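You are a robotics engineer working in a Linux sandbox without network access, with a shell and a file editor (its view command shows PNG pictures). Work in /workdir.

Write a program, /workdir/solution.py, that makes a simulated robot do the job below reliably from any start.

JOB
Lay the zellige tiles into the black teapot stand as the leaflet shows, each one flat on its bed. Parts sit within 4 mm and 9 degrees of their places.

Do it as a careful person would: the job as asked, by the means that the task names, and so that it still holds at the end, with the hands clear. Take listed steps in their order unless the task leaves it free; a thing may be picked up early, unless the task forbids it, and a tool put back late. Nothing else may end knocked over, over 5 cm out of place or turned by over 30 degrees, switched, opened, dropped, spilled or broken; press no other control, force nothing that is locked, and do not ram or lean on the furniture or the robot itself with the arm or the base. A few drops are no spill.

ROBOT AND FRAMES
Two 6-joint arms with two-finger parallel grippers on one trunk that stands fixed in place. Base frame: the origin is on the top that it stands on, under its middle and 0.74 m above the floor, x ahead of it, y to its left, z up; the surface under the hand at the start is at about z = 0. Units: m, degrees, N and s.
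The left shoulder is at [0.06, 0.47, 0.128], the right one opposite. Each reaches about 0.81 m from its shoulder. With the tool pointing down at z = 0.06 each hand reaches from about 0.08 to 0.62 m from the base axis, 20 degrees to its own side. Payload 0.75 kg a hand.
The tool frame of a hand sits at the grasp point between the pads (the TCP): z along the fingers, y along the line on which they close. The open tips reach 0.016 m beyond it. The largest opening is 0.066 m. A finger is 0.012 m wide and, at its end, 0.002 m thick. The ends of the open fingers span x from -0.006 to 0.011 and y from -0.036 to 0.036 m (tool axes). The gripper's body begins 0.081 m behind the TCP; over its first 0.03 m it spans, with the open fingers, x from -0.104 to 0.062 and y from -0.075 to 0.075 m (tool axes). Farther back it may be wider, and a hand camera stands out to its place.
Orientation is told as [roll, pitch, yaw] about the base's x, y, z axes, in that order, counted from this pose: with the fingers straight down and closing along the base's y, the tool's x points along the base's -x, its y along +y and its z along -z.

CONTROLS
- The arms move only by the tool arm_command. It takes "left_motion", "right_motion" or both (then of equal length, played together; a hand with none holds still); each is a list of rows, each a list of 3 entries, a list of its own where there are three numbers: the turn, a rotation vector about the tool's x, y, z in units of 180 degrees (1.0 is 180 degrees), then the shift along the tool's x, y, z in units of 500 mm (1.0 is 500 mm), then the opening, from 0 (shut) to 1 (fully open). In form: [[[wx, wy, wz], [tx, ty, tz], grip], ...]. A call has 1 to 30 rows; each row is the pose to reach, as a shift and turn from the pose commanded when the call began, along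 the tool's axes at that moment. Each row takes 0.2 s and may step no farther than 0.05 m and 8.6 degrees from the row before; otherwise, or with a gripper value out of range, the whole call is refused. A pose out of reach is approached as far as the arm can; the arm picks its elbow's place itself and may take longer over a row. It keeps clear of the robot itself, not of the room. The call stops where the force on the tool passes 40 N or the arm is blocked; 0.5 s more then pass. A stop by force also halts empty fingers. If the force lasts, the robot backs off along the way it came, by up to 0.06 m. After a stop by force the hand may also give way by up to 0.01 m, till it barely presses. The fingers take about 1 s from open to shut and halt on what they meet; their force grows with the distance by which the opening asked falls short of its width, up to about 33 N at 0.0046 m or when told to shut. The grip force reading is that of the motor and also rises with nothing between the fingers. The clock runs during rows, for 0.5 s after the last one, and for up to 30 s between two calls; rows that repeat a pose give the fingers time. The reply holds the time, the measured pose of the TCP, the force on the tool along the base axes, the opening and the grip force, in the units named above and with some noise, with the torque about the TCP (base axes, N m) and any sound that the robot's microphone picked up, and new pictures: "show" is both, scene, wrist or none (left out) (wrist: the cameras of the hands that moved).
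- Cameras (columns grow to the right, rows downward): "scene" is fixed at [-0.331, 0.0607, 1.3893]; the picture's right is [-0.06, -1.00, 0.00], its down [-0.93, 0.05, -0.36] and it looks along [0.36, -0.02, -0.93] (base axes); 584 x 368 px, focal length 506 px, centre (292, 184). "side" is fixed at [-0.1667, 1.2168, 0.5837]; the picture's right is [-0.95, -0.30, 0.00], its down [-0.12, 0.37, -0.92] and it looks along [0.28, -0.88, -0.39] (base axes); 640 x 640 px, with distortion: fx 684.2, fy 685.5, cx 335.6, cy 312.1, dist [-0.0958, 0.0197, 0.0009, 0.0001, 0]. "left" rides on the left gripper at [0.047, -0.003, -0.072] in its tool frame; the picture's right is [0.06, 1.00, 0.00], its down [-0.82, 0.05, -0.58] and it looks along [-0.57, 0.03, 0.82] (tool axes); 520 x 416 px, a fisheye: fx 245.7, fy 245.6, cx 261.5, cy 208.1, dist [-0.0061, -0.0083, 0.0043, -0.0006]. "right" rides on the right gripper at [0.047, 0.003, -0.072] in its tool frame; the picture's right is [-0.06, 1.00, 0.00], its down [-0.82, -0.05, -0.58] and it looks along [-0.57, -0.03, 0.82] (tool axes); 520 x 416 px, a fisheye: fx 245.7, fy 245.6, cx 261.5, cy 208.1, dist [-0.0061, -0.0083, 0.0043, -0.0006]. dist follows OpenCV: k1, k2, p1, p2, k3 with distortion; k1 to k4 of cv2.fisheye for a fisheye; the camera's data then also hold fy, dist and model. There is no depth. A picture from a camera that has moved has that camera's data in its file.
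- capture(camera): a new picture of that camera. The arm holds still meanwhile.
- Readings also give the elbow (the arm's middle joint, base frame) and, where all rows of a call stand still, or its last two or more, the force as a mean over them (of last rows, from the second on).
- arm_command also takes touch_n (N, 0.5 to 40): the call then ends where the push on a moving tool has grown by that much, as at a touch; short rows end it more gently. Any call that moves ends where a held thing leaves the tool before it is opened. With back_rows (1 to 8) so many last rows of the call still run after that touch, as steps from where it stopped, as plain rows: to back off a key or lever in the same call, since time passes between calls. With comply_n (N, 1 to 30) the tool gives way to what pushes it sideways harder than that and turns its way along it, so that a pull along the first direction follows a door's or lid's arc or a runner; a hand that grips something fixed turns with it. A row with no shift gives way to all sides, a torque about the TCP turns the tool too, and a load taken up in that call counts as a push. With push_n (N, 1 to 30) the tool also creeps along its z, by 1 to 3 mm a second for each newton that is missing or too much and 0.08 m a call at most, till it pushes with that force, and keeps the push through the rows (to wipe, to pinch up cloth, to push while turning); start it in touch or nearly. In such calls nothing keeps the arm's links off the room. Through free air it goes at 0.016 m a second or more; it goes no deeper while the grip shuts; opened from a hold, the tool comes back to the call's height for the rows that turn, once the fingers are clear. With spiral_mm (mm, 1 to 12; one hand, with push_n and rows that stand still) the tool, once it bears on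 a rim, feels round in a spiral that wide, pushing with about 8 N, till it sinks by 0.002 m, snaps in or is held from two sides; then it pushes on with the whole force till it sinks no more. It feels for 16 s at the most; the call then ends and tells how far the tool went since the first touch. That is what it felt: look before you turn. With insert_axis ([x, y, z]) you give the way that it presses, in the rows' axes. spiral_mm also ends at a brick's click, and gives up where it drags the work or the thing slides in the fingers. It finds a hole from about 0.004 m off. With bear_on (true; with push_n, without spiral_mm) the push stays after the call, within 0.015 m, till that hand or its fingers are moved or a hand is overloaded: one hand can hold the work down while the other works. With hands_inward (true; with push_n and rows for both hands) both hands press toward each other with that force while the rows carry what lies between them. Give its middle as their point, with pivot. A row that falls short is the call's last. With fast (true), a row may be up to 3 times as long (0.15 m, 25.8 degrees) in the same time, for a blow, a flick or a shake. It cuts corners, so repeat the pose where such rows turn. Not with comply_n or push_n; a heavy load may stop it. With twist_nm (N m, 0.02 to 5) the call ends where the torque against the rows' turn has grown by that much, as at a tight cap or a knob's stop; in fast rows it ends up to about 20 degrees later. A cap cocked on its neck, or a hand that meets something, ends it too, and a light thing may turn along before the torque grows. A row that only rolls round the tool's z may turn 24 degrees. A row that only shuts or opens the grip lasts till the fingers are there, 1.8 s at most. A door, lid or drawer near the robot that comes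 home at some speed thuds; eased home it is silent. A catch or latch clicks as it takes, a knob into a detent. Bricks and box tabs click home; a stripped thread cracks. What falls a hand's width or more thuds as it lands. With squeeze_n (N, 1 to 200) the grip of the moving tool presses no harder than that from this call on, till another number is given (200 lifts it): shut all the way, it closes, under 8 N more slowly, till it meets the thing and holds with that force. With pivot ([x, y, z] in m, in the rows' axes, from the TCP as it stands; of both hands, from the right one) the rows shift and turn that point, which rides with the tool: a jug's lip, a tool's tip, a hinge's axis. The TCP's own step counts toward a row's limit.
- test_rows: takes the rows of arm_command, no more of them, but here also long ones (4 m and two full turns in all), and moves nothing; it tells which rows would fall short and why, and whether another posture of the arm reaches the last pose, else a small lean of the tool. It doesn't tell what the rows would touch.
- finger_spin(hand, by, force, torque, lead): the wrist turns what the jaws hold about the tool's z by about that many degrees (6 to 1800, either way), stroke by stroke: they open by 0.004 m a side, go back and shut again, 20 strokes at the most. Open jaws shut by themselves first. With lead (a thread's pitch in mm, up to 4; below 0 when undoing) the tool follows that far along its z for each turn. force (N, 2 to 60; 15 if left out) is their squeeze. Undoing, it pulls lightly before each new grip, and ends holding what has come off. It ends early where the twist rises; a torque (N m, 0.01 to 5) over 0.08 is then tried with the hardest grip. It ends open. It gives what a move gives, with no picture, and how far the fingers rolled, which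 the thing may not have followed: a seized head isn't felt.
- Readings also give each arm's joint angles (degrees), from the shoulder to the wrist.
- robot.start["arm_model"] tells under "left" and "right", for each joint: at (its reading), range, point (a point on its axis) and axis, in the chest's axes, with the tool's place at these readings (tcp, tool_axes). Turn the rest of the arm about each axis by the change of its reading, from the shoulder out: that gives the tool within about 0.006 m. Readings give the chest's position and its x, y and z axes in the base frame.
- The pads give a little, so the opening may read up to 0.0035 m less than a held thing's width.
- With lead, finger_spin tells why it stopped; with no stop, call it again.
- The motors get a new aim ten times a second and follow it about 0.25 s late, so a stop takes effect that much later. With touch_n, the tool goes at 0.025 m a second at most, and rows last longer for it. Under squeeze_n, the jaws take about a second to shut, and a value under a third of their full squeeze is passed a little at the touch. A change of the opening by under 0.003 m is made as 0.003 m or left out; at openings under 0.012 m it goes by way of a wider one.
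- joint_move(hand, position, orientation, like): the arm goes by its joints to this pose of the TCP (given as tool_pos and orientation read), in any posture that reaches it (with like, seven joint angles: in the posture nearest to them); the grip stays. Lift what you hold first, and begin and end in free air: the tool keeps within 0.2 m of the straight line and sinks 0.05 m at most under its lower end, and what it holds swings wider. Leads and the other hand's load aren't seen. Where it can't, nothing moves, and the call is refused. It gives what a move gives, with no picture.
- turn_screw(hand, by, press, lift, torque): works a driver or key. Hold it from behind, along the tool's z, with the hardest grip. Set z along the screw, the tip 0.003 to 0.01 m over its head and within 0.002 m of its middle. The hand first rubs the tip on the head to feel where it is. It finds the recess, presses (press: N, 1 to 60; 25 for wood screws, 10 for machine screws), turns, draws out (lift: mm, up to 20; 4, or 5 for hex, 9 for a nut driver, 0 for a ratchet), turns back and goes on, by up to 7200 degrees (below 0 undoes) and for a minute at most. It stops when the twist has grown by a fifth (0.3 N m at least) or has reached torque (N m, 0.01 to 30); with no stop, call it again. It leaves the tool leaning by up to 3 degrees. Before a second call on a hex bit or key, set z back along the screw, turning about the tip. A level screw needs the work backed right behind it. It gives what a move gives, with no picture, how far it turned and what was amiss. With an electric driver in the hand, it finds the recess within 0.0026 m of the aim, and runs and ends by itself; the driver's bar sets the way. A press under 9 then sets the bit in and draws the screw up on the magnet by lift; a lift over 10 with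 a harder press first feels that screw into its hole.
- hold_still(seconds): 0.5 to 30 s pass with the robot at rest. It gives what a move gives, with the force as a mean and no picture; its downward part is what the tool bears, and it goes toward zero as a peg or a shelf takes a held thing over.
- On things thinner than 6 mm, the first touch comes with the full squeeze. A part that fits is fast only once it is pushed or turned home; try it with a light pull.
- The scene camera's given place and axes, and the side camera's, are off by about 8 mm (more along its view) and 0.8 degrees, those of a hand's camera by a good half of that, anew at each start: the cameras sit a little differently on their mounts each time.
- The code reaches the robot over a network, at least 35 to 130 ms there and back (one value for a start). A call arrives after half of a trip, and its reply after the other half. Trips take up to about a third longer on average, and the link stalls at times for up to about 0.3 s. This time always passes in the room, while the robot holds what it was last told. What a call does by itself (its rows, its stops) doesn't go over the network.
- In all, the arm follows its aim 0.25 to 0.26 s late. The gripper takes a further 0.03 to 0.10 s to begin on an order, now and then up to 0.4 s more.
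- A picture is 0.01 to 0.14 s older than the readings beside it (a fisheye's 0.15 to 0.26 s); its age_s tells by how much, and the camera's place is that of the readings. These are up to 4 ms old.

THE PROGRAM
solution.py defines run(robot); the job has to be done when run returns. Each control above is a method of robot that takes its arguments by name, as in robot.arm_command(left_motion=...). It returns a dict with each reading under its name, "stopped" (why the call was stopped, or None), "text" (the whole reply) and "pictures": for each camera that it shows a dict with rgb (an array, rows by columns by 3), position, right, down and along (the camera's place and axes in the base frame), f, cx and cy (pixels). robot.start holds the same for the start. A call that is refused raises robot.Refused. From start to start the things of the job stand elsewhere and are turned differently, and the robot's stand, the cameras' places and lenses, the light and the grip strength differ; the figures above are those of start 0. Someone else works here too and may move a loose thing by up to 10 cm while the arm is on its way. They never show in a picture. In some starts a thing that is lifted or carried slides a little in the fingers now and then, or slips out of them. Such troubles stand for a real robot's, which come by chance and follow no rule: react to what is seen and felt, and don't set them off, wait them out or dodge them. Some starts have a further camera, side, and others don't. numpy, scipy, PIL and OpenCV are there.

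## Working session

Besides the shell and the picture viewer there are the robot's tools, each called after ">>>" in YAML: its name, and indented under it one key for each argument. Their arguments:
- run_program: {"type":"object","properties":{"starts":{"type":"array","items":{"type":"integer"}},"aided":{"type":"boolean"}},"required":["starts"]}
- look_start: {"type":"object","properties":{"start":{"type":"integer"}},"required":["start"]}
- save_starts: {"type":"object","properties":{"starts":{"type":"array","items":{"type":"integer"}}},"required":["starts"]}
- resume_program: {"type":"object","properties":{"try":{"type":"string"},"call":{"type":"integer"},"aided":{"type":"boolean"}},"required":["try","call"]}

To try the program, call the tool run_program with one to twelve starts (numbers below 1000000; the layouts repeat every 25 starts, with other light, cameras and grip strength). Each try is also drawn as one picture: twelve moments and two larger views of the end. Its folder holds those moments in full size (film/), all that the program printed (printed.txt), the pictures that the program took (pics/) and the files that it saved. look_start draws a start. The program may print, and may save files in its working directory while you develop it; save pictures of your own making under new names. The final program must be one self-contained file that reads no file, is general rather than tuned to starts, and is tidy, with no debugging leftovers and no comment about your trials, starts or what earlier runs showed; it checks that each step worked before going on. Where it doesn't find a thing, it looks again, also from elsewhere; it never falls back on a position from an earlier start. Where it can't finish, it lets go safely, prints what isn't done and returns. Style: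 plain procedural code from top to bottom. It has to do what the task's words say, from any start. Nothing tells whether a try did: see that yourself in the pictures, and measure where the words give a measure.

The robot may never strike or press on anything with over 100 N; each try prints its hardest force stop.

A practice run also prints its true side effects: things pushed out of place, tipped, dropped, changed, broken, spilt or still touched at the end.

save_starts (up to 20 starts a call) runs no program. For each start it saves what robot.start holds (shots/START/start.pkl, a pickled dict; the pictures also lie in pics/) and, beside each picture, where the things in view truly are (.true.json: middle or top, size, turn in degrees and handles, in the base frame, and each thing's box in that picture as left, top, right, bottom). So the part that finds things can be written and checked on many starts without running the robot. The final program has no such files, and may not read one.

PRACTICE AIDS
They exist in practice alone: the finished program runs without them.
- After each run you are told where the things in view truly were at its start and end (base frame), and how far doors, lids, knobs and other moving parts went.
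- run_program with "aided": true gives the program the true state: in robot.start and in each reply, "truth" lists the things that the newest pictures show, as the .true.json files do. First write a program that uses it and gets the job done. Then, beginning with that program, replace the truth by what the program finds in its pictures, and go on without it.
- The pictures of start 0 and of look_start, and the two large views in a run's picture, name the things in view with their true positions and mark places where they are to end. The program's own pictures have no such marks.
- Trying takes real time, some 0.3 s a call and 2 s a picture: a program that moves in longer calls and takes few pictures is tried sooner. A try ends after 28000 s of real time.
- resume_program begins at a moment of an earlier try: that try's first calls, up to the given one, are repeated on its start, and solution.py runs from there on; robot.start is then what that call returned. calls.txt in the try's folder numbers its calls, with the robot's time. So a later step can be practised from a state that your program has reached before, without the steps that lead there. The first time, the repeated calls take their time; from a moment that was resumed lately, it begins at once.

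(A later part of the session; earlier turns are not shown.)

View /workdir/dev/v.png

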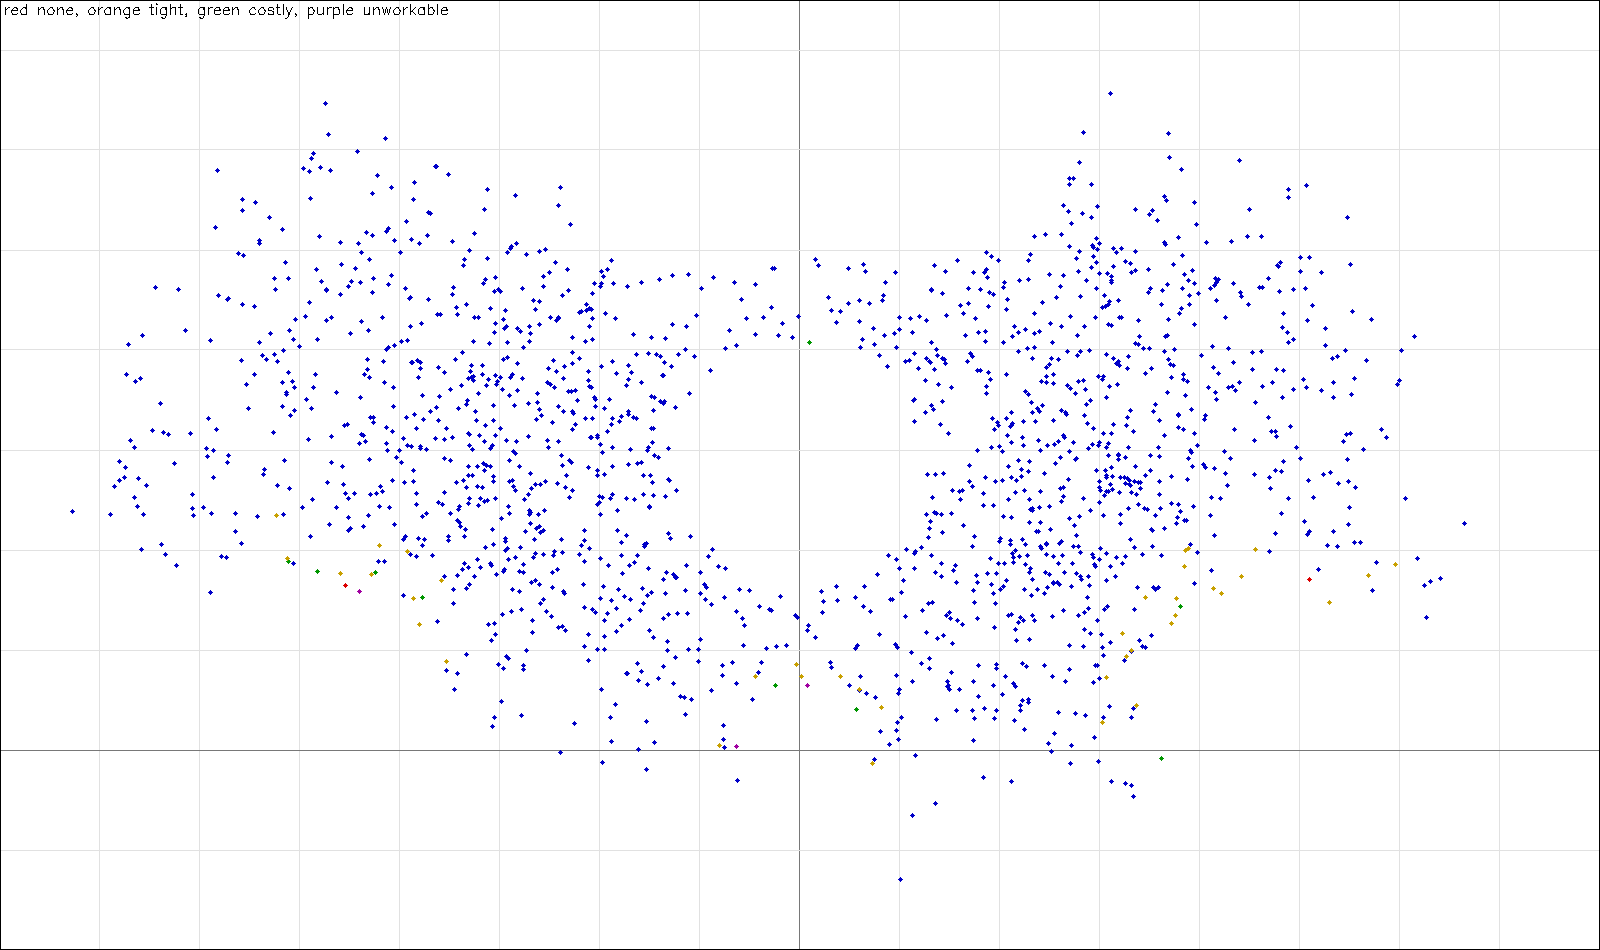

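```bash
cd /workdir/dev; ls; wc -l p[0-9]_*.py; cat mk.sh; cat p0_head.py p3_arms.py p4_moves.py
```

```text
a11.py
a11b.py
a11c.py
a12.py
an1.py
an2.py
an3.py
an4.py
an5.py
an6.py
an7.py
ba1.pkl
ba1.py
ba1g.pkl
ba2.py
cal1.pkl
cal1.py
cal2.pkl
cal2.py
dl.py
drops.pkl
drops.py
e.py
e1.py
e10.py
e2.py
e3.py
e4.py
e5.py
e6.py
e7.py
e8.py
e9.py
ed1.py
ev.py
ev.sh
exp_base.py
fing.pkl
fing.py
fing2.py
fit1.py
fit2.py
guard_x.pkl
hook.py
hook2.py
inject.py
kin.py
lf1.py
lf2.py
lib.py
m.py
m_scene0.png
m_scene1.png
mk.sh
mki.sh
mont.py
o1.pkl
o1.txt
o2.pkl
p0_head.py
p1_shapes.py
p2_vision.py
p3_arms.py
p4_moves.py
p5_setup.py
p6_tiles.py
p7_plan.py
p8_check.py
p8_stray.py
p8_work.py
p8_xfetch.py
p9_run.py
rect.py
shift.py
slides.py
t.py
t1.py
t10.py
t11.py
t12.py
t13.pkl
t13.py
t14.py
t15.py
t16.py
t17.py
t18.py
t19.py
t2.py
t20.py
t21.py
t22.pkl
t22.py
t23.py
t24.py
t25.py
t26.py
t27.py
t28.pkl
t28.py
t29.pkl
t29.py
t3.py
t30.py
t31.py
t32.py
t33.py
t34.py
t35.py
t4.py
t5.py
t6.py
t7.py
t8.py
t8b.py
t8c.py
t9.py
v.png
v2.png
vw.py
x1.py
z1.py
   78 p0_head.py
   63 p1_shapes.py
  297 p2_vision.py
  199 p3_arms.py
  114 p4_moves.py
   79 p5_setup.py
  133 p6_tiles.py
  104 p7_plan.py
   70 p8_check.py
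  127 p8_stray.py
  147 p8_work.py
  198 p8_xfetch.py
   92 p9_run.py
 1701 total
cd /workdir/dev; cat p[0-9]_*.py $1 > ../solution.py
"""Lays the zellige tiles into the teapot stand in the leaflet's order: star, blue, green, white."""
import contextlib
import itertools
from types import SimpleNamespace

import cv2
import numpy as np
from scipy.ndimage import distance_transform_edt, map_coordinates
from scipy.optimize import least_squares
from scipy.spatial.transform import Rotation

DEG = np.pi / 180
MM = 0.001
EIGHTH = 45 * DEG


# ---------------------------------------------------------------- poses

def frame(position=(0, 0, 0), turn=(0, 0, 0)):
    T = np.eye(4)
    T[:3, :3] = Rotation.from_rotvec(turn).as_matrix()
    T[:3, 3] = position
    return T


def flat(x, y, z, yaw):
    return frame((x, y, z), (0, 0, yaw))


def inv(T):
    return np.linalg.inv(T)


def apply(T, points):
    return np.asarray(points, float) @ T[:3, :3].T + T[:3, 3]


def turn_of(T):
    return Rotation.from_matrix(T[:3, :3]).as_rotvec()


def twist_of(T):
    return np.r_[T[:3, 3], turn_of(T)]


def yaw_of(T):
    return np.arctan2(T[1, 0], T[0, 0])


def tilt_of(T):
    return np.arccos(np.clip(T[2, 2], -1, 1))


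def wrap(angle, period=2 * np.pi):
    return (angle + period / 2) % period - period / 2


def polar(radius, angle):
    return np.stack([radius * np.cos(angle), radius * np.sin(angle)], -1)


def at_height(points, z):
    points = np.asarray(points, float)
    return np.concatenate([points, np.full(points.shape[:-1] + (1,), z)], -1)


def shifted(T, x=0.0, y=0.0, z=0.0):
    return frame((x, y, z)) @ T


def level(T, z):
    return flat(*T[:2, 3], z, yaw_of(T))


def gap(A, B):
    """Horizontal distance between two poses."""
    return np.hypot(*(A[:2, 3] - B[:2, 3]))


# ---------------------------------------------------------------- the arms

SHOULDERS = {"left": np.array([0.06, 0.47, 0.128]), "right": np.array([0.06, -0.47, 0.128])}
UPPER_ARM, FOREARM, HAND, ELBOW_SET = 0.306, 0.300, 0.1997, 11.2 * DEG
LOWEST, HIGHEST = np.array([[-165, -60, 23, -60, 10, -168], [165, 77, 160, 60, 121, 168]]) * DEG
LEAST_LAG, MOST_LAG = np.array([[-0.4, -0.1, -0.1, -0.1, -0.25, -0.5], [0.4, 2.4, 1.5, 0.1, 0.25, 0.5]]) * DEG
FULL_OPENING = 0.066
DOWN = np.diag([-1.0, 1.0, -1.0, 1.0])
FLANGE = np.array([[0.0, 0, 1], [0, 1, 0], [-1, 0, 0]])


class Setback(Exception):
    """A step did not work out as planned."""


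def spin(axis, angle):
    R, i, j = np.eye(3), (axis + 1) % 3, (axis + 2) % 3
    R[i, i] = R[j, j] = np.cos(angle)
    R[j, i], R[i, j] = np.sin(angle), -np.sin(angle)
    return R


def forward(arm, q):
    """The tool's pose for the angles of waist, shoulder, elbow, forearm, wrist and tool."""
    upper = spin(2, q[0]) @ spin(1, q[1])
    fore = upper @ spin(1, q[2] - np.pi / 2)
    hand = fore @ spin(0, q[3]) @ spin(1, q[4]) @ spin(0, q[5])
    T = np.eye(4)
    T[:3, :3] = hand @ FLANGE
    T[:3, 3] = arm.shoulder + UPPER_ARM * upper[:, 2] + FOREARM * fore[:, 0] + HAND * hand[:, 0]
    return T


def inverse(arm, T):
    wrist = T[:3, 3] - HAND * T[:3, 2] - arm.shoulder
    waist = np.arctan2(wrist[1], wrist[0])
    elbow = np.arccos(np.clip((wrist @ wrist - UPPER_ARM ** 2 - FOREARM ** 2) / (2 * UPPER_ARM * FOREARM), -1, 1))
    shoulder = np.arctan2(np.hypot(*wrist[:2]), wrist[2]) - np.arctan2(FOREARM * np.sin(elbow), UPPER_ARM + FOREARM * np.cos(elbow))
    M = (spin(2, waist) @ spin(1, shoulder + elbow - np.pi / 2)).T @ T[:3, :3] @ FLANGE.T
    return np.array([waist, shoulder, elbow, np.arctan2(M[1, 0], -M[2, 0]), np.arccos(np.clip(M[0, 0], -1, 1)),
                     np.arctan2(M[0, 1], M[0, 2])])


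def tool_pose(arm):
    """Where the tool truly is: the motors' angles are off by offsets that have to be found."""
    return forward(arm, arm.q + arm.offsets)


def joints_for(arm, T):
    return inverse(arm, T) - arm.offsets


def in_range(arm, T):
    """Whether the joints reach a pose with the wrist well ahead of the waist's axis."""
    q = joints_for(arm, T)
    return np.all((q > LOWEST) & (q < HIGHEST)) and UPPER_ARM * np.sin(q[1]) + FOREARM * np.sin(q[1] + q[2]) > 55 * MM


def tips_of(T):
    return apply(T, FINGERTIPS)


def pointing_down(x, y, z, yaw, pitch=0.0, lean=0.0):
    """The tool's pose with the fingertips at a point; a pitch tips the hand about the line on which they close."""
    return flat(x, y, z, yaw) @ frame(turn=(lean, 0, 0)) @ frame(turn=(0, pitch, 0)) @ DOWN @ frame(-FINGERTIPS)


def take_readings(arm, reply):
    turn = Rotation.from_euler("xyz", reply[arm.name + "_orientation"], degrees=True).as_rotvec()
    arm.q = inverse(arm, frame(reply[arm.name + "_tool_pos"], turn) @ DOWN)
    arm.opening, arm.reply = reply[arm.name + "_grip_width"], reply


def make_arm(robot, name):
    """An arm's state. A joint trails its aim by one lag while it rises and by another while it falls."""
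    arm = SimpleNamespace(robot=robot, name=name, shoulder=SHOULDERS[name], side=np.sign(SHOULDERS[name][1]), offsets=np.zeros(6),
                          grip=1.0, load=None, lag_rising=np.array([-0.25, 0.5, 0.3, -0.05, -0.15, -0.3]) * DEG,
                          lag_falling=np.array([0.25, 1.5, 0.9, 0.05, 0.15, 0.3]) * DEG)
    take_readings(arm, robot.start)
    arm.aim, arm.mount = arm.q, inv(tool_pose(arm)) @ given_pose(robot.start["pictures"][name])
    return arm


def jump(arm, q):
    """Goes to these angles by the joints; from then on the commanded pose is known."""
    T = forward(arm, q)
    like = np.insert(q + (0, -ELBOW_SET, ELBOW_SET, 0, 0, 0), 2, 0) * (-arm.side, 1, 1, 1, -arm.side, 1, -arm.side)
    orientation = Rotation.from_matrix((T @ DOWN)[:3, :3]).as_euler("xyz", degrees=True)
    take_readings(arm, arm.robot.joint_move(hand=arm.name, position=T[:3, 3].tolist(), orientation=orientation.tolist(),
                                            like=(like / DEG).tolist()))
    arm.aim = q


def as_rows(arm, aims):
    rows, last = [], np.zeros(3)
    for q in aims:
        step = inv(forward(arm, arm.aim)) @ forward(arm, q)
        turn = turn_of(step) / np.pi
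        last = min(turn, turn - 2 * turn / max(np.linalg.norm(turn), 0.5), key=lambda option: np.linalg.norm(option - last))
        rows.append([last.tolist(), (step[:3, 3] / 0.5).tolist(), float(arm.grip)])
    return {arm.name + "_motion": rows}


def falls_short(reply):
    return any("fall short" in key or "out of reach" in key for key in reply)


def play(arm, aims, **options):
    """Plays joint aims as rows, and learns the lags from where the joints come to rest."""
    before = arm.q
    for first in range(0, len(aims), 30):
        part = aims[first:first + 30]
        take_readings(arm, arm.robot.arm_command(**as_rows(arm, part), **options))
        arm.aim = part[-1]
        if arm.reply["stopped"] or falls_short(arm.reply) or np.abs(arm.q - arm.aim).max() > 6 * DEG:
            arm.aim = arm.q - (arm.lag_rising + arm.lag_falling) / 2
            raise Setback(f"the {arm.name} arm did not get there: {arm.reply['stopped'] or 'out of reach'}")
    lag = np.clip(arm.q - arm.aim, LEAST_LAG, MOST_LAG)
    arm.lag_rising += 0.25 * (arm.q - before > 0.15 * DEG) * (lag - arm.lag_rising)
    arm.lag_falling += 0.25 * (before - arm.q > 0.15 * DEG) * (lag - arm.lag_falling)


def set_opening(arm, width):
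    arm.grip = np.clip(width / FULL_OPENING, 0, 1)
    play(arm, [arm.aim] * 3)


def look(arm):
    play(arm, [arm.aim], show="wrist")
    view = make_view(arm.reply["pictures"][arm.name], tool_pose(arm) @ arm.mount)
    cover_fingers(view, tool_pose(arm), arm.opening)
    return view


def aim_for(arm, q):
    """The aim that brings the joints to these angles in spite of their friction, but never pushes hard."""
    allowance = np.array([0.4, 0.2, 0.3, 0.8, 0.8, 1.2]) * DEG
    way, lag = q - arm.q, np.clip(arm.q - arm.aim, LEAST_LAG - allowance, MOST_LAG + allowance)
    return q - np.select([way > 1e-4, way < -1e-4], [np.minimum(lag, arm.lag_rising), np.maximum(lag, arm.lag_falling)], lag)


def is_allowed(arm, aims):
    """Asks the robot whether it would follow these aims."""
    picks = np.unique(np.linspace(0, len(aims) - 1, 30).round().astype(int))
    return not falls_short(arm.robot.test_rows(**as_rows(arm, [aims[i] for i in picks])))


def can_reach(arm, poses):
    return is_allowed(arm, [aim_for(arm, joints_for(arm, T)) for T in poses])


def rows_between(arm, a, b, step):
    A, B = forward(arm, a), forward(arm, b)
    swing = max(np.linalg.norm(B[:3, 3] - A[:3, 3]), 0.55 * np.abs(b - a)[:3].max()) / step
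    turn = np.linalg.norm([abs(b - a)[[0, 3, 5]].sum(), (b - a)[[1, 2, 4]].sum()]) / (8 * DEG)
    return list(np.linspace(a, b, 1 + max(1, int(np.ceil(max(swing, turn)))))[1:])


def pose_error(T, goal):
    """How far the fingertips have to shift and the tool has to turn, in the base's axes."""
    return np.r_[tips_of(goal) - tips_of(T), turn_of(goal @ inv(T))]


def fine_joints(arm, goal):
    """Angles for a short way. Joints stick and then jump, so each stays put unless moving it pays."""
    here = tool_pose(arm)
    scale = np.array([0.3 * MM, 0.3 * MM, 0.8 * MM, 0.7 * DEG, 0.7 * DEG, 0.4 * DEG])
    J = np.stack([pose_error(here, forward(arm, arm.q + arm.offsets + 1e-5 * e)) / 1e-5 / scale for e in np.eye(6)], 1)
    error = pose_error(here, goal) / scale
    options = []
    for used in itertools.product((0, 1), repeat=6):
        step = np.linalg.lstsq(J * used, error, rcond=None)[0] * used
        options.append((np.sum((error - J @ step) ** 2) + np.dot(used, (2.2, 1.5, 1.5, 2.0, 1.0, 1.2)), step))
    return arm.q + min(options, key=lambda option: option[0])[1]


def nudge(arm, goal):
    far = np.linalg.norm(pose_error(tool_pose(arm), goal)[:3]) > 15 * MM
    aims = rows_between(arm, arm.aim, aim_for(arm, joints_for(arm, goal) if far else fine_joints(arm, goal)), 10 * MM if far else 5 * MM)
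    play(arm, aims + aims[-1:])


def is_near(T, goal, across, up):
    error = pose_error(T, goal)
    return np.hypot(*error[:2]) < across and abs(error[2]) < up and np.hypot(*error[3:5]) < 1.6 * DEG and abs(error[5]) < across / 0.04


def settle(arm, goal, across, up, nudges=12):
    """Nudges the tool until it is that near to the goal, with limits that widen a little each time; gives the error left."""
    for slack in 1 + 0.06 * np.arange(nudges):
        if is_near(tool_pose(arm), goal, slack * across, slack * up):
            break
        nudge(arm, goal)
    error = pose_error(tool_pose(arm), goal)
    if np.hypot(*error[:2]) > across + 4 * MM or abs(error[2]) > up + 10 * MM or np.linalg.norm(error[3:]) > 8 * DEG:
        raise Setback(f"the {arm.name} hand does not get to its place")
    return error


# ---------------------------------------------------------------- keeping clear of the room

# Balls (x, y, z, radius) in the tool's frame: generous ones round the gripper, and those that the robot keeps off its own body.
GRIPPER = np.array([(-95, 0, -115, 40), (0, 55, -95, 35), (0, -55, -95, 35), (47, 0, -85, 27), (0, 0, -150, 45), (0, 0, -200, 45),
                    (0, 30, -50, 28), (0, -30, -50, 28), (0, 0, -10, 28)]) * MM
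FINGER_BALLS = np.array([(-4, -1, -5, 11), (10, 11, -15, 6), (-19, 20, -46, 6)]) * MM
BODY_BALLS = np.array([(16, 65, -99, 14), (54, 0, -103, 19), (-82, 13, -92, 6), (0, 0, -200, 45)]) * MM
# Rounded blocks (x, y, half length, half width, top, corner radius, lean to the rear): arms' feet and columns, mast's foot and pole.
FIXTURES = np.array([(60, y, *block) for y in (470, -470) for block in ((110, 104, 106, 90, 0), (50, 50, 170, 40, 0))]
                    + [(0, 0, 52, 48, 63, 43, 0), (0, 0, 46, 12, 900, 12, 330)]) * MM
CRUISE_Z = 58 * MM


def room_from_robot(T, opening):
    balls = np.concatenate([FINGER_BALLS + (0, opening / 2, 0, 0), BODY_BALLS])
    balls = np.concatenate([balls, balls * (1, -1, 1, 1)])
    x, y, z = apply(T, balls[:, :3]).T[..., None]
    middle_x, middle_y, half_x, half_y, top, corner, lean = FIXTURES.T
    beyond = np.array([np.abs(x + lean * z - middle_x) - half_x, np.abs(y - middle_y) - half_y])
    beside = np.hypot(*np.maximum(beyond + corner, 0)) - corner
    distance = np.hypot(np.maximum(beside, 0), np.maximum(z - top, 0)) + np.minimum(np.maximum(beside, z - top), 0)
    return np.min(distance.min(1) - balls[:, 3])


def room_from_things(world, T):
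    """The gripper's room from the leaflet, and its body's from what lies on the table."""
    centres, radii = apply(T, GRIPPER[:, :3]), GRIPPER[:, 3]
    x, y, z = apply(inv(world.leaflet), centres).T
    beyond = np.c_[z * np.sin(LEAFLET_LEAN) - x * np.cos(LEAFLET_LEAN), np.abs(y) - LEAFLET_WIDTH / 2, z - LEAFLET_HEIGHT * np.cos(LEAFLET_LEAN)]
    drums = np.array([(0, 0, 9, 3 * MM), (*world.stand[:2, 3], STAND_RADIUS, TOP_Z)] + [(*tile.pose[:2, 3], 35 * MM, 20 * MM) for tile in world.loose])
    beside, above = np.linalg.norm(centres[:4, None, :2] - drums[:, :2], axis=-1) - drums[:, 2], centres[:4, 2:] - drums[:, 3]
    body = np.hypot(np.maximum(beside, 0), np.maximum(above, 0)).min(1) - radii[:4]
    return min(np.min(np.linalg.norm(np.maximum(beyond, 0), axis=1) - radii), 2 * body.min())


def clearance(world, T, opening=FULL_OPENING):
    """The room that the gripper has; below zero it is too near to something."""
    return min(room_from_things(world, T), room_from_robot(T, opening) + 6 * MM)


def travel(world, arm, goal):
    """Swings the hand to a pose above the things on the table, drawn in on the way where it would come close to something."""
    def drawn_in(q):
        T = forward(arm, q + arm.offsets)
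        middle = joints_for(arm, pointing_down(*(arm.shoulder[:2] + (0.3, 0)), max(tips_of(T)[2], CRUISE_Z), 0))
        return np.r_[q[0], middle[1:5], q[5]]

    def risk(aims):
        poses = [forward(arm, q + arm.offsets) for q in [first, *aims]]
        rooms = np.array([(room_from_things(world, T), tips_of(T)[2] - CRUISE_Z + 14 * MM) for T in poses])
        if np.any(rooms.min(0) < np.minimum(rooms[[0, -1]].min(0), 10 * MM) - 4 * MM):
            return np.inf
        return sum(0.01 + max(0, 1 - clearance(world, T, arm.grip * FULL_OPENING) / (25 * MM)) ** 3 for T in poses)

    first, last = arm.aim, aim_for(arm, joints_for(arm, goal))
    if len(rows_between(arm, first, last, 36 * MM)) > 30:
        travel(world, arm, forward(arm, drawn_in((first + last) / 2) + arm.offsets))
        first = arm.aim
    vias = ([], [drawn_in(first)], [drawn_in(last)], [drawn_in((first + last) / 2)], [drawn_in(first), drawn_in(last)])
    routes = [[q for a, b in zip([first, *via], [*via, last]) for q in rows_between(arm, a, b, 36 * MM)] for via in vias]
    for cost, aims in sorted(((risk(aims), aims) for aims in routes), key=lambda option: option[0]):
        if cost < np.inf and is_allowed(arm, aims):
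            return play(arm, aims)
    raise Setback(f"the {arm.name} arm has no clear way")


def rise(arm, height=CRUISE_Z):
    """Lifts the hand straight up until the fingertips are at least that high."""
    here = tool_pose(arm)
    if tips_of(here)[2] < height - 4 * MM:
        nudge(arm, shifted(here, z=height - tips_of(here)[2]))


def resting_pose(arm):
    return pointing_down(0.3, 0.46 * arm.side, 0.24, 0)


def send_to_rest(world, arm):
    if gap(tool_pose(arm), resting_pose(arm)) > 30 * MM:
        rise(arm)
        travel(world, arm, resting_pose(arm))


def call_up(world, arm, height=CRUISE_Z):
    """Sends the other arm to rest, so that this one has the table to itself, and lifts this one's hand to travel."""
    for other in world.arms:
        if other is not arm:
            send_to_rest(world, other)
    rise(arm, height)


def nearest_arm(world, spot):
    return min(world.arms, key=lambda arm: np.linalg.norm(spot - arm.shoulder[:2]))


def bearing_of(arm, spot):
    return np.arctan2(*(spot - arm.shoulder[:2])[::-1])


def safely(world, arm, T):
    """The pose, drawn toward the shoulder as far as it takes for the arm to get there safely."""
    for pull in [*np.arange(0, 0.4, 0.02), *np.arange(0, -0.2, -0.02)]:
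        pose = shifted(T, *polar(-pull, bearing_of(arm, T[:2, 3])))
        if in_range(arm, shifted(pose, z=10 * MM)) and clearance(world, pose) > 30 * MM:
            return pose
    return resting_pose(arm)


def facing(world, arm, target, height, turn, pitch=0.0):
    """A pose from which the hand's camera faces a point on the table."""
    yaw = bearing_of(arm, target) + turn
    place = target - polar((height + 0.06) * np.tan(40 * DEG - pitch) - 0.044, yaw)
    return safely(world, arm, pointing_down(*place, height, yaw, pitch))
```

```bash
cd /workdir/dev; cat p5_setup.py p6_tiles.py p7_plan.py
```

```text
# ---------------------------------------------------------------- finding the stand, and the arms' errors from it

RIM_MARKS = np.concatenate([at_height(polar(r, np.arange(8) * EIGHTH), RIM_Z) for r in (0.06, 0.1)])
# Height of the fingertips, turn and pitch of the hand for the looks at the stand.
STAND_LOOKS = [(0.2, 0, 0), (0.1, 60, 0), (0.16, -60, 10), (0.24, 0, -15), (0.08, -10, 0), (0.12, -100, -10)]


def find_mounts(world):
    for arm in world.arms:
        fits = []
        for shift in ((0, 0, 0), (0.03, -0.05 * arm.side, -0.05), (0.04, 0.05 * arm.side, -0.1)):
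            jump(arm, joints_for(arm, shifted(resting_pose(arm), *shift)))
            set_opening(arm, FULL_OPENING)
            look(arm)
            fits.append(find_mount(arm.reply["pictures"][arm.name], arm.mount, arm.opening))
            if fits[-1][1] > 0.85:
                break
        arm.mount = max(fits, key=lambda fit: fit[1])[0]


def fit_offsets(world, sightings):
    """The joints' offsets and the stand's place that explain all sightings; gives each one's miss in pixels."""
    def misses(x):
        stand = start @ flat(x[12], x[13], 0, x[14])
        result = []
        for arm, q, view, seen_at in sightings:
            camera = forward(arm, q + (x[:6] if arm is world.arms[0] else x[6:12])) @ arm.mount
            pixels = project(view, apply(seen_at, RIM_MARKS))
            result.append((project(view, apply(view.pose @ inv(camera) @ stand, RIM_MARKS)) - pixels)[is_clear(view, pixels)].ravel())
        return result

    start, spread = world.stand, np.r_[[3 * DEG] * 12, 0.05, 0.05, 1]
    x = least_squares(lambda x: np.concatenate(misses(x) + [x / spread]), np.r_[world.arms[0].offsets, world.arms[1].offsets, 0, 0, 0],
                      loss="soft_l1", x_scale=0.01).x
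    world.arms[0].offsets, world.arms[1].offsets, world.stand = x[:6], x[6:12], start @ flat(x[12], x[13], 0, x[14])
    return [np.sqrt(np.mean(miss ** 2)) for miss in misses(x)]


def calibrate(world):
    """Looks at the empty stand from several sides with each hand; tells whether all looks agree."""
    sightings, misses = [], [np.inf]
    for arm in world.arms:
        call_up(world, arm)
        for height, turn, pitch in STAND_LOOKS:
            travel(world, arm, facing(world, arm, world.stand[:2, 3], height, turn * DEG * arm.side, pitch * DEG))
            view = look(arm)
            fit = lock_on_stand(view, seek_stand(view, world.stand[:2, 3], (0.12, 0.12)), [])
            if fit.share < 0.6 or fit.count < 150:
                continue
            if not sightings:
                world.stand = level(fit.pose, 0)
            eighths = round((yaw_of(world.stand) - yaw_of(fit.pose)) / EIGHTH)
            sightings.append((arm, arm.q, view, fit.pose @ flat(0, 0, 0, eighths * EIGHTH)))
            misses = fit_offsets(world, sightings)
    while max(misses) > 2 and len(sightings) > 9:
        del sightings[np.argmax(misses)]
        misses = fit_offsets(world, sightings)
    return max(misses) < 2.5 and all(sum(sighting[0] is arm for sighting in sightings) >= 3 for arm in world.arms)


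def set_up(world):
    """Finds the cameras' mounts, the leaflet, the stand and the joints' offsets."""
    for arm in world.arms:
        rise(arm, 0.15)
    find_mounts(world)
    for arm in world.arms:
        jump(arm, joints_for(arm, resting_pose(arm)))
    picture = world.robot.capture(camera="scene")["pictures"]["scene"]
    view = make_view(picture, given_pose(picture))
    world.stand = seen_from_above = seek_stand(view, (0.3, 0), (0.18, 0.28))
    world.leaflet = seek_leaflet(view)
    if not calibrate(world):
        raise Setback("the teapot stand could not be located")
    error = world.stand[:2, 3] - seen_from_above[:2, 3]
    world.leaflet = shifted(world.leaflet, *error * (np.linalg.norm(error) < 45 * MM))
    world.stand = flat(*world.stand[:2, 3], 0, wrap(yaw_of(world.stand), EIGHTH))
    world.ready = True


# ---------------------------------------------------------------- finding the loose tiles

CELL = 1.5 * MM
# Where the fingertips go for a survey (x, y on the arm's own side) and the way the camera faces; the later rounds are for what is missing.
SURVEYS = [[(0.28, 0.1, -90), (0.28, 0.31, -90), (0.28, 0.52, -90)],
           [(0.4, 0.25, 0), (0.14, 0.2, -160), (0.42, 0.5, 20), (0.22, 0.56, 150), (0.25, 0.0, -60)]]


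def glazes(rgb, seen):
    """Which cells of a map have the colour of each kind of tile, which are bright as with glare, and which show wood."""
    r, g, b = np.moveaxis(np.log(rgb + 8), -1, 0)
    usual = np.median(rgb[seen & (b - r <= np.percentile((b - r)[seen], 60))], 0)
    filled = np.where((seen & (rgb[..., 0] > 0.45 * usual[0]))[..., None], rgb, usual).astype(np.uint8)
    wood = np.log(cv2.resize(cv2.medianBlur(filled[::4, ::4].copy(), 15), rgb.shape[1::-1]) + 8.0)
    more_r, more_g, more_b = np.moveaxis(np.log(rgb + 8) - wood, -1, 0)
    greener, paler = more_g - (more_r + more_b) / 2, more_b - more_r
    masks = {"star": (greener > 0.11) & (paler < -0.1) & (more_r > 0),
             "blue": (b - g > 0.1) & (more_b > -0.3),
             "green": (greener > 0.11) & (paler > 0.3) & (more_g > -0.6)}
    masks["white"] = (more_b > 0.42) & (paler > 0.12) & ~masks["blue"] & ~masks["green"]
    return {kind: mask & seen for kind, mask in masks.items()}, (more_g > 0.27) & seen, (np.abs(paler) < 0.22) & (np.abs(greener) < 0.12) & seen


def stencil(kind, yaw, side_shift):
    """Plus where a map shows a tile's glaze, top and side, and minus in a band around that."""
    inside = np.zeros((57, 57), np.uint8)
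    outline = outline_at(kind, flat(0, 0, 0, yaw))
    for share in (-0.5, 0, 0.5):
        cv2.fillPoly(inside, [np.round(((outline + share * side_shift) / CELL + 28) * 8).astype(np.int32)], 1, shift=3)
    band = cv2.dilate(inside, cv2.getStructuringElement(cv2.MORPH_ELLIPSE, (7, 7))) - inside
    return ((inside - 1.0 * band) / inside.sum()).astype(np.float32)


def fit_tile(view, kind, pose, spread, reaches):
    return fit_pose([view], lambda _, eye: tile_edges(kind, eye), pose, spread, reaches)


def fit_lying(view, kind, pose, slack, height_slack=1.5 * MM):
    """Fits a tile that lies flat, from a pose that may be off by the slack."""
    reach = max(slack * view.focal[0] / np.linalg.norm(pose[:3, 3] - view.pose[:3, 3]), 2.5)
    return fit_tile(view, kind, pose, [2 * slack, 2 * slack, height_slack, 0.5 * DEG, 0.5 * DEG, 10 * DEG], np.geomspace(reach, 1.5, 4))


def spot_tiles(view, z, centre, half, allowed):
    """The tiles that lie with their tops at a height, in a window and there only where allowed(places) says so."""
    rgb, seen, places = top_view(view, centre, (half, half), CELL, z)
    masks, bright, wood = glazes(rgb, seen)
    eye, tiles, open_ground = view.pose[:3, 3], [], allowed(places)
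    for kind, coloured in masks.items():
        area = cv2.contourArea((OUTLINE[kind] / CELL).astype(np.float32))
        mask = coloured if kind == "white" else coloured | bright & (cv2.dilate(np.uint8(coloured), np.ones((25, 25))) > 0)
        votes = np.pad(np.float32(2.0 * mask - seen), 60)
        _, labels, boxes, middles = cv2.connectedComponentsWithStats(np.uint8(mask & open_ground))
        for (left, top, width, height, size), middle, colour in zip(boxes, middles, np.bincount(labels[coloured & open_ground])):
            if colour < 0.2 * area or not 0.5 * area < size < 4 * area:
                continue
            side_shift = (eye[:2] - places[int(middle[1]), int(middle[0])]) * GLAZE / (eye[2] - z)
            window = votes[top + 32:top + height + 88, left + 32:left + width + 88].copy()
            yaws = np.arange(0, SYMMETRY[kind], 7.5 * DEG)
            stencils = [stencil(kind, yaw, side_shift) for yaw in yaws]
            for _ in range(int(size / area / 1.8) + 1):
                scores = np.array([cv2.matchTemplate(window, s, cv2.TM_CCORR) for s in stencils])
                turn, row, col = np.unravel_index(np.argmax(scores), scores.shape)
                window[row:row + 57, col:col + 57][stencils[turn] > 0] = -1
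                if scores.max() < 0.7:
                    break
                place = places[top + row, left + col] - side_shift / 2
                flips = (0, np.pi) if SYMMETRY[kind] > np.pi else (0,)
                fit = best_fit(fit_lying(view, kind, flat(*place, z, yaws[turn] + flip), 3 * MM) for flip in flips)
                around = np.abs(np.linalg.norm(places[::3, ::3] - place, axis=-1) - 40 * MM) < 5 * MM
                if fit.share > 0.55 and fit.count > 30 and wood[::3, ::3][around].sum() > 0.3 * seen[::3, ::3][around].sum():
                    tiles.append(SimpleNamespace(kind=kind, pose=fit.pose, seen_from=np.linalg.norm(fit.pose[:3, 3] - eye)))
    return tiles


def cover_leaflet(world, view):
    half = LEAFLET_WIDTH / 2 + 10 * MM
    cover(view, apply(world.leaflet, leaflet_points([half, half, -half, -half], [0, LEAFLET_HEIGHT, LEAFLET_HEIGHT, 0])), 1)


def is_workable(places):
    """Which places are on the table, beside the robot's own feet and within the reach of an arm."""
    from_shoulder = np.min([np.linalg.norm(places - shoulder[:2], axis=-1) for shoulder in SHOULDERS.values()], 0)
    beside_robot = (from_shoulder > 0.105) & (np.linalg.norm(places, axis=-1) > 65 * MM)
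    return beside_robot & (from_shoulder < 0.72) & (np.abs(places[..., 0] - 0.27) < 0.45) & (np.abs(places[..., 1]) < 0.78)


def note_tiles(world, view):
    """Brings the list of loose tiles up to date with a picture."""
    def in_reach(places):
        near = np.linalg.norm(places - eye[:2], axis=-1) < 1.15 * eye[2]
        return near & is_workable(places) & (np.linalg.norm(places - world.stand[:2, 3], axis=-1) > STAND_RADIUS)

    eye = view.pose[:3, 3]
    cover_leaflet(world, view)
    found = [tile for tile in spot_tiles(view, THICK, eye[:2], 1.2 * eye[2], in_reach)
             if np.linalg.norm(outline_at(tile.kind, tile.pose) - world.stand[:2, 3], axis=1).min() > STAND_RADIUS + 4 * MM]
    for tile in found:
        same = [old for old in world.loose if gap(old.pose, tile.pose) < (25 if old.kind == tile.kind else 12) * MM]
        if all(tile.seen_from < 1.3 * old.seen_from for old in same):
            world.loose = [old for old in world.loose if not any(old is other for other in same)] + [tile]
    return found


def forget(world, tile):
    world.loose = [other for other in world.loose if other is not tile]


def free_slots(world, kind):
    return [slot for slot in SLOTS[kind] if slot not in world.laid]


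def unaccounted(world, kind):
    """How many tiles of a kind are neither laid nor known to lie on the table."""
    return len(free_slots(world, kind)) - sum(tile.kind == kind for tile in world.loose)


def survey(world):
    """Looks over the table until every tile is known; gives the pictures."""
    views = []
    for stops in SURVEYS:
        for arm in sorted(world.arms, key=lambda arm: -gap(tool_pose(arm), resting_pose(arm))):
            for x, y, yaw in stops:
                goal = pointing_down(x, y * arm.side, 0.28, yaw * DEG * arm.side)
                if any(unaccounted(world, kind) > 0 for kind in SLOTS) and in_range(arm, goal) and clearance(world, goal) > 20 * MM:
                    call_up(world, arm)
                    arm.grip = 1.0
                    travel(world, arm, goal)
                    views.append(look(arm))
                    note_tiles(world, views[-1])
    return views


# ---------------------------------------------------------------- choosing tile, arm, grip and slot

# Grips as (turn of the hand, width, place along the tile, depth below its top). The fingers take the star by two notches and
# the others by two parallel sides; a diamond high up, because its neighbours leave no room for a finger.
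PETAL_GRIPS = [(yaw, 21.9 * MM, -2 * MM, 9 * MM) for yaw in (0, np.pi)]
GRIPS = {"star": [((k + 0.5) * EIGHTH, 49.7 * MM, 0, 10 * MM) for k in range(8)], "blue": PETAL_GRIPS, "green": PETAL_GRIPS,
         "white": [(k * EIGHTH / 2, 19.8 * MM, 0, 6 * MM) for k in (1, -1, 7, -7)]}
# Grips by the two ends, which only serve to fetch a tile out of a tight spot.
END_GRIPS = {kind: [(yaw, np.ptp(outline[:, 0]), 0, 9 * MM) for yaw in (np.pi / 2, -np.pi / 2) if kind != "star"] for kind, outline in OUTLINE.items()}
TILTS = sorted(itertools.product(np.array([0, -10, 10, -22, 22, -32, 32]) * DEG, np.array([0, -10, 10, -20, 20]) * DEG), key=np.linalg.norm)
HOVER, FINGER_ROOM, RELEASE_ROOM, DETOUR = 42 * MM, 7.5 * MM, 6 * MM, 7


def grip_pose(grip, pitch=0.0, lean=0.0):
    """The tool's pose in the frame of the tile that it takes."""
    yaw, _, along, depth = grip
    x, y = polar(-depth / 2 * np.tan(pitch), yaw)
    return pointing_down(along + x, y, 3 * MM * abs(np.sin(pitch)) - depth, yaw, pitch, lean)


def strain(world, arm, T, width):
    """How awkward it is for the arm to work at a pose and just above it; infinite where it cannot."""
    above = shifted(T, z=HOVER if tips_of(T)[2] < THICK else 30 * MM)
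    if not (in_range(arm, above) and in_range(arm, T)):
        return np.inf
    opening, q = min(width + 2 * FINGER_ROOM, FULL_OPENING), joints_for(arm, above)
    room = min(clearance(world, T, opening), clearance(world, above, opening))
    if room < 0:
        return np.inf
    failures = sum(6 * np.exp(-np.sum(turn_of(inv(T) @ old) ** 2) / (15 * DEG) ** 2)
                   for other, old in world.failed if other is arm and np.linalg.norm(tips_of(old) - tips_of(T)) < 15 * MM)
    return failures + 12 * max(0, 1 - room / (24 * MM)) ** 2 + max(0, 1.5 - q[2] / (25 * DEG)) + 0.4 * (q[5] / np.pi) ** 2


def crowding(world, tile, T, width):
    """How much the stand and the other tiles are in the way of the open fingers."""
    reach = width / 2 + FINGER_ROOM + 3.5 * MM
    fingers = apply(T, [FINGERTIPS + (x, y, 0) for x in (-5 * MM, 5 * MM) for y in (-reach, reach)])
    rooms = [-cv2.pointPolygonTest(np.float32(OUTLINE[other.kind]), tuple(point[:2]), True)
             for other in world.loose if other is not tile and gap(other.pose, T) < 0.1 for point in apply(inv(other.pose), fingers)]
    rooms += list(np.linalg.norm(fingers[:, :2] - world.stand[:2, 3], axis=1) - STAND_RADIUS - 5 * MM)
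    return 8 * np.clip(1 - min(rooms) / (6 * MM), 0, 3)


def best_slot(world, arm, kind, in_tile, width):
    """The free slot that the arm serves best with the tool at this pose in the tile's frame: strain, slot, and the tile's turn in it."""
    return min((strain(world, arm, world.stand @ slot_pose(slot) @ flat(0, 0, 0, turn) @ in_tile, width), slot, turn)
               for slot in free_slots(world, kind) for turn in np.arange(0, 2 * np.pi - 0.01, SYMMETRY[kind]))


def slant_of(in_tile):
    """How far the tool is from pointing straight down at a tile's top."""
    return np.pi - tilt_of(in_tile)


def release_pose(load, limit):
    """The tool's pose, at the origin, for letting go of a tile on the table as near to flat as a limit on the tool's slant allows."""
    in_tile = inv(load.pose)
    axis = np.cross(in_tile[:3, 2], (0, 0, -1))
    T = frame(turn=max(slant_of(in_tile) - limit, 0) * axis / (np.linalg.norm(axis) + 1e-9)) @ in_tile
    corners = apply(T @ load.pose, corners_of(load.kind))
    fingers = apply(T, finger_points(load.width + 2 * RELEASE_ROOM))
    return shifted(T, *-corners.mean(0)[:2], -min(corners[:, 2].min(), fingers[:, 2].min() - 2 * MM))


def best_stopover(world, arm, release):
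    """The tool's pose at a free place on the table from which one of the arms can take the held tile on to a slot."""
    kind, turned = arm.load.kind, yaw_of(release @ arm.load.pose)
    onward = [(other, grip, min(best_slot(world, other, kind, grip_pose(grip), grip[1])[0], 20)) for other in world.arms for grip in GRIPS[kind][:4]]
    best = (np.inf, None)
    for x, y in itertools.product(np.arange(0.08, 0.52, 0.03), np.arange(-0.54, 0.55, 0.03)):
        place = flat(x, y, THICK, 0)
        room = min([gap(place, world.stand) - 0.085] + [gap(place, tile.pose) for tile in world.loose])
        for yaw in np.arange(8) * EIGHTH:
            T, pose = flat(x, y, 0, yaw) @ release, flat(x, y, THICK, yaw + turned)
            cost = 40 * max(0, 0.085 - room) + gap(place, tool_pose(arm)) + gap(place, world.stand) + 15 * slant_of(release) * abs(x - 0.32)
            if room > 62 * MM and cost < best[0]:
                cost += strain(world, arm, T, arm.load.width)
                if cost < best[0]:
                    cost += min(last + min(strain(world, other, pose @ grip_pose(grip), grip[1]), 20) for other, grip, last in onward)
                    best = min(best, (cost, T), key=lambda option: option[0])
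    return best[1]


def plan(world, kind):
    """The easiest next tile of a kind, with the arm and the grip to take it by, and whether it can go straight to a slot."""
    best = None
    for (pitch, lean), arm, grip in itertools.product(TILTS, world.arms, GRIPS[kind] + END_GRIPS[kind]):
        by_ends, in_tile, onward = grip not in GRIPS[kind], grip_pose(grip, pitch, lean), None
        for tile in (tile for tile in world.loose if tile.kind == kind and not (by_ends and lean)):
            cost = 8 * abs(pitch) + 25 * abs(lean) + 3 * by_ends + gap(tool_pose(arm), tile.pose)
            if best is None or cost < best.cost:
                cost += strain(world, arm, tile.pose @ in_tile, grip[1])
            if cost < (best.cost if best else np.inf):
                if onward is None and (by_ends or lean or abs(pitch) > 12 * DEG):
                    onward = DETOUR
                elif onward is None:
                    onward = min(best_slot(world, arm, kind, in_tile, grip[1])[0] + 6 * abs(pitch), DETOUR)
                cost += onward + crowding(world, tile, tile.pose @ in_tile, grip[1])
                if best is None or cost < best.cost:
                    best = SimpleNamespace(cost=cost, arm=arm, tile=tile, width=grip[1], depth=grip[3], in_tile=in_tile,
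                                           upright=grip_pose(grip, pitch), direct=onward < DETOUR)
    return best
```

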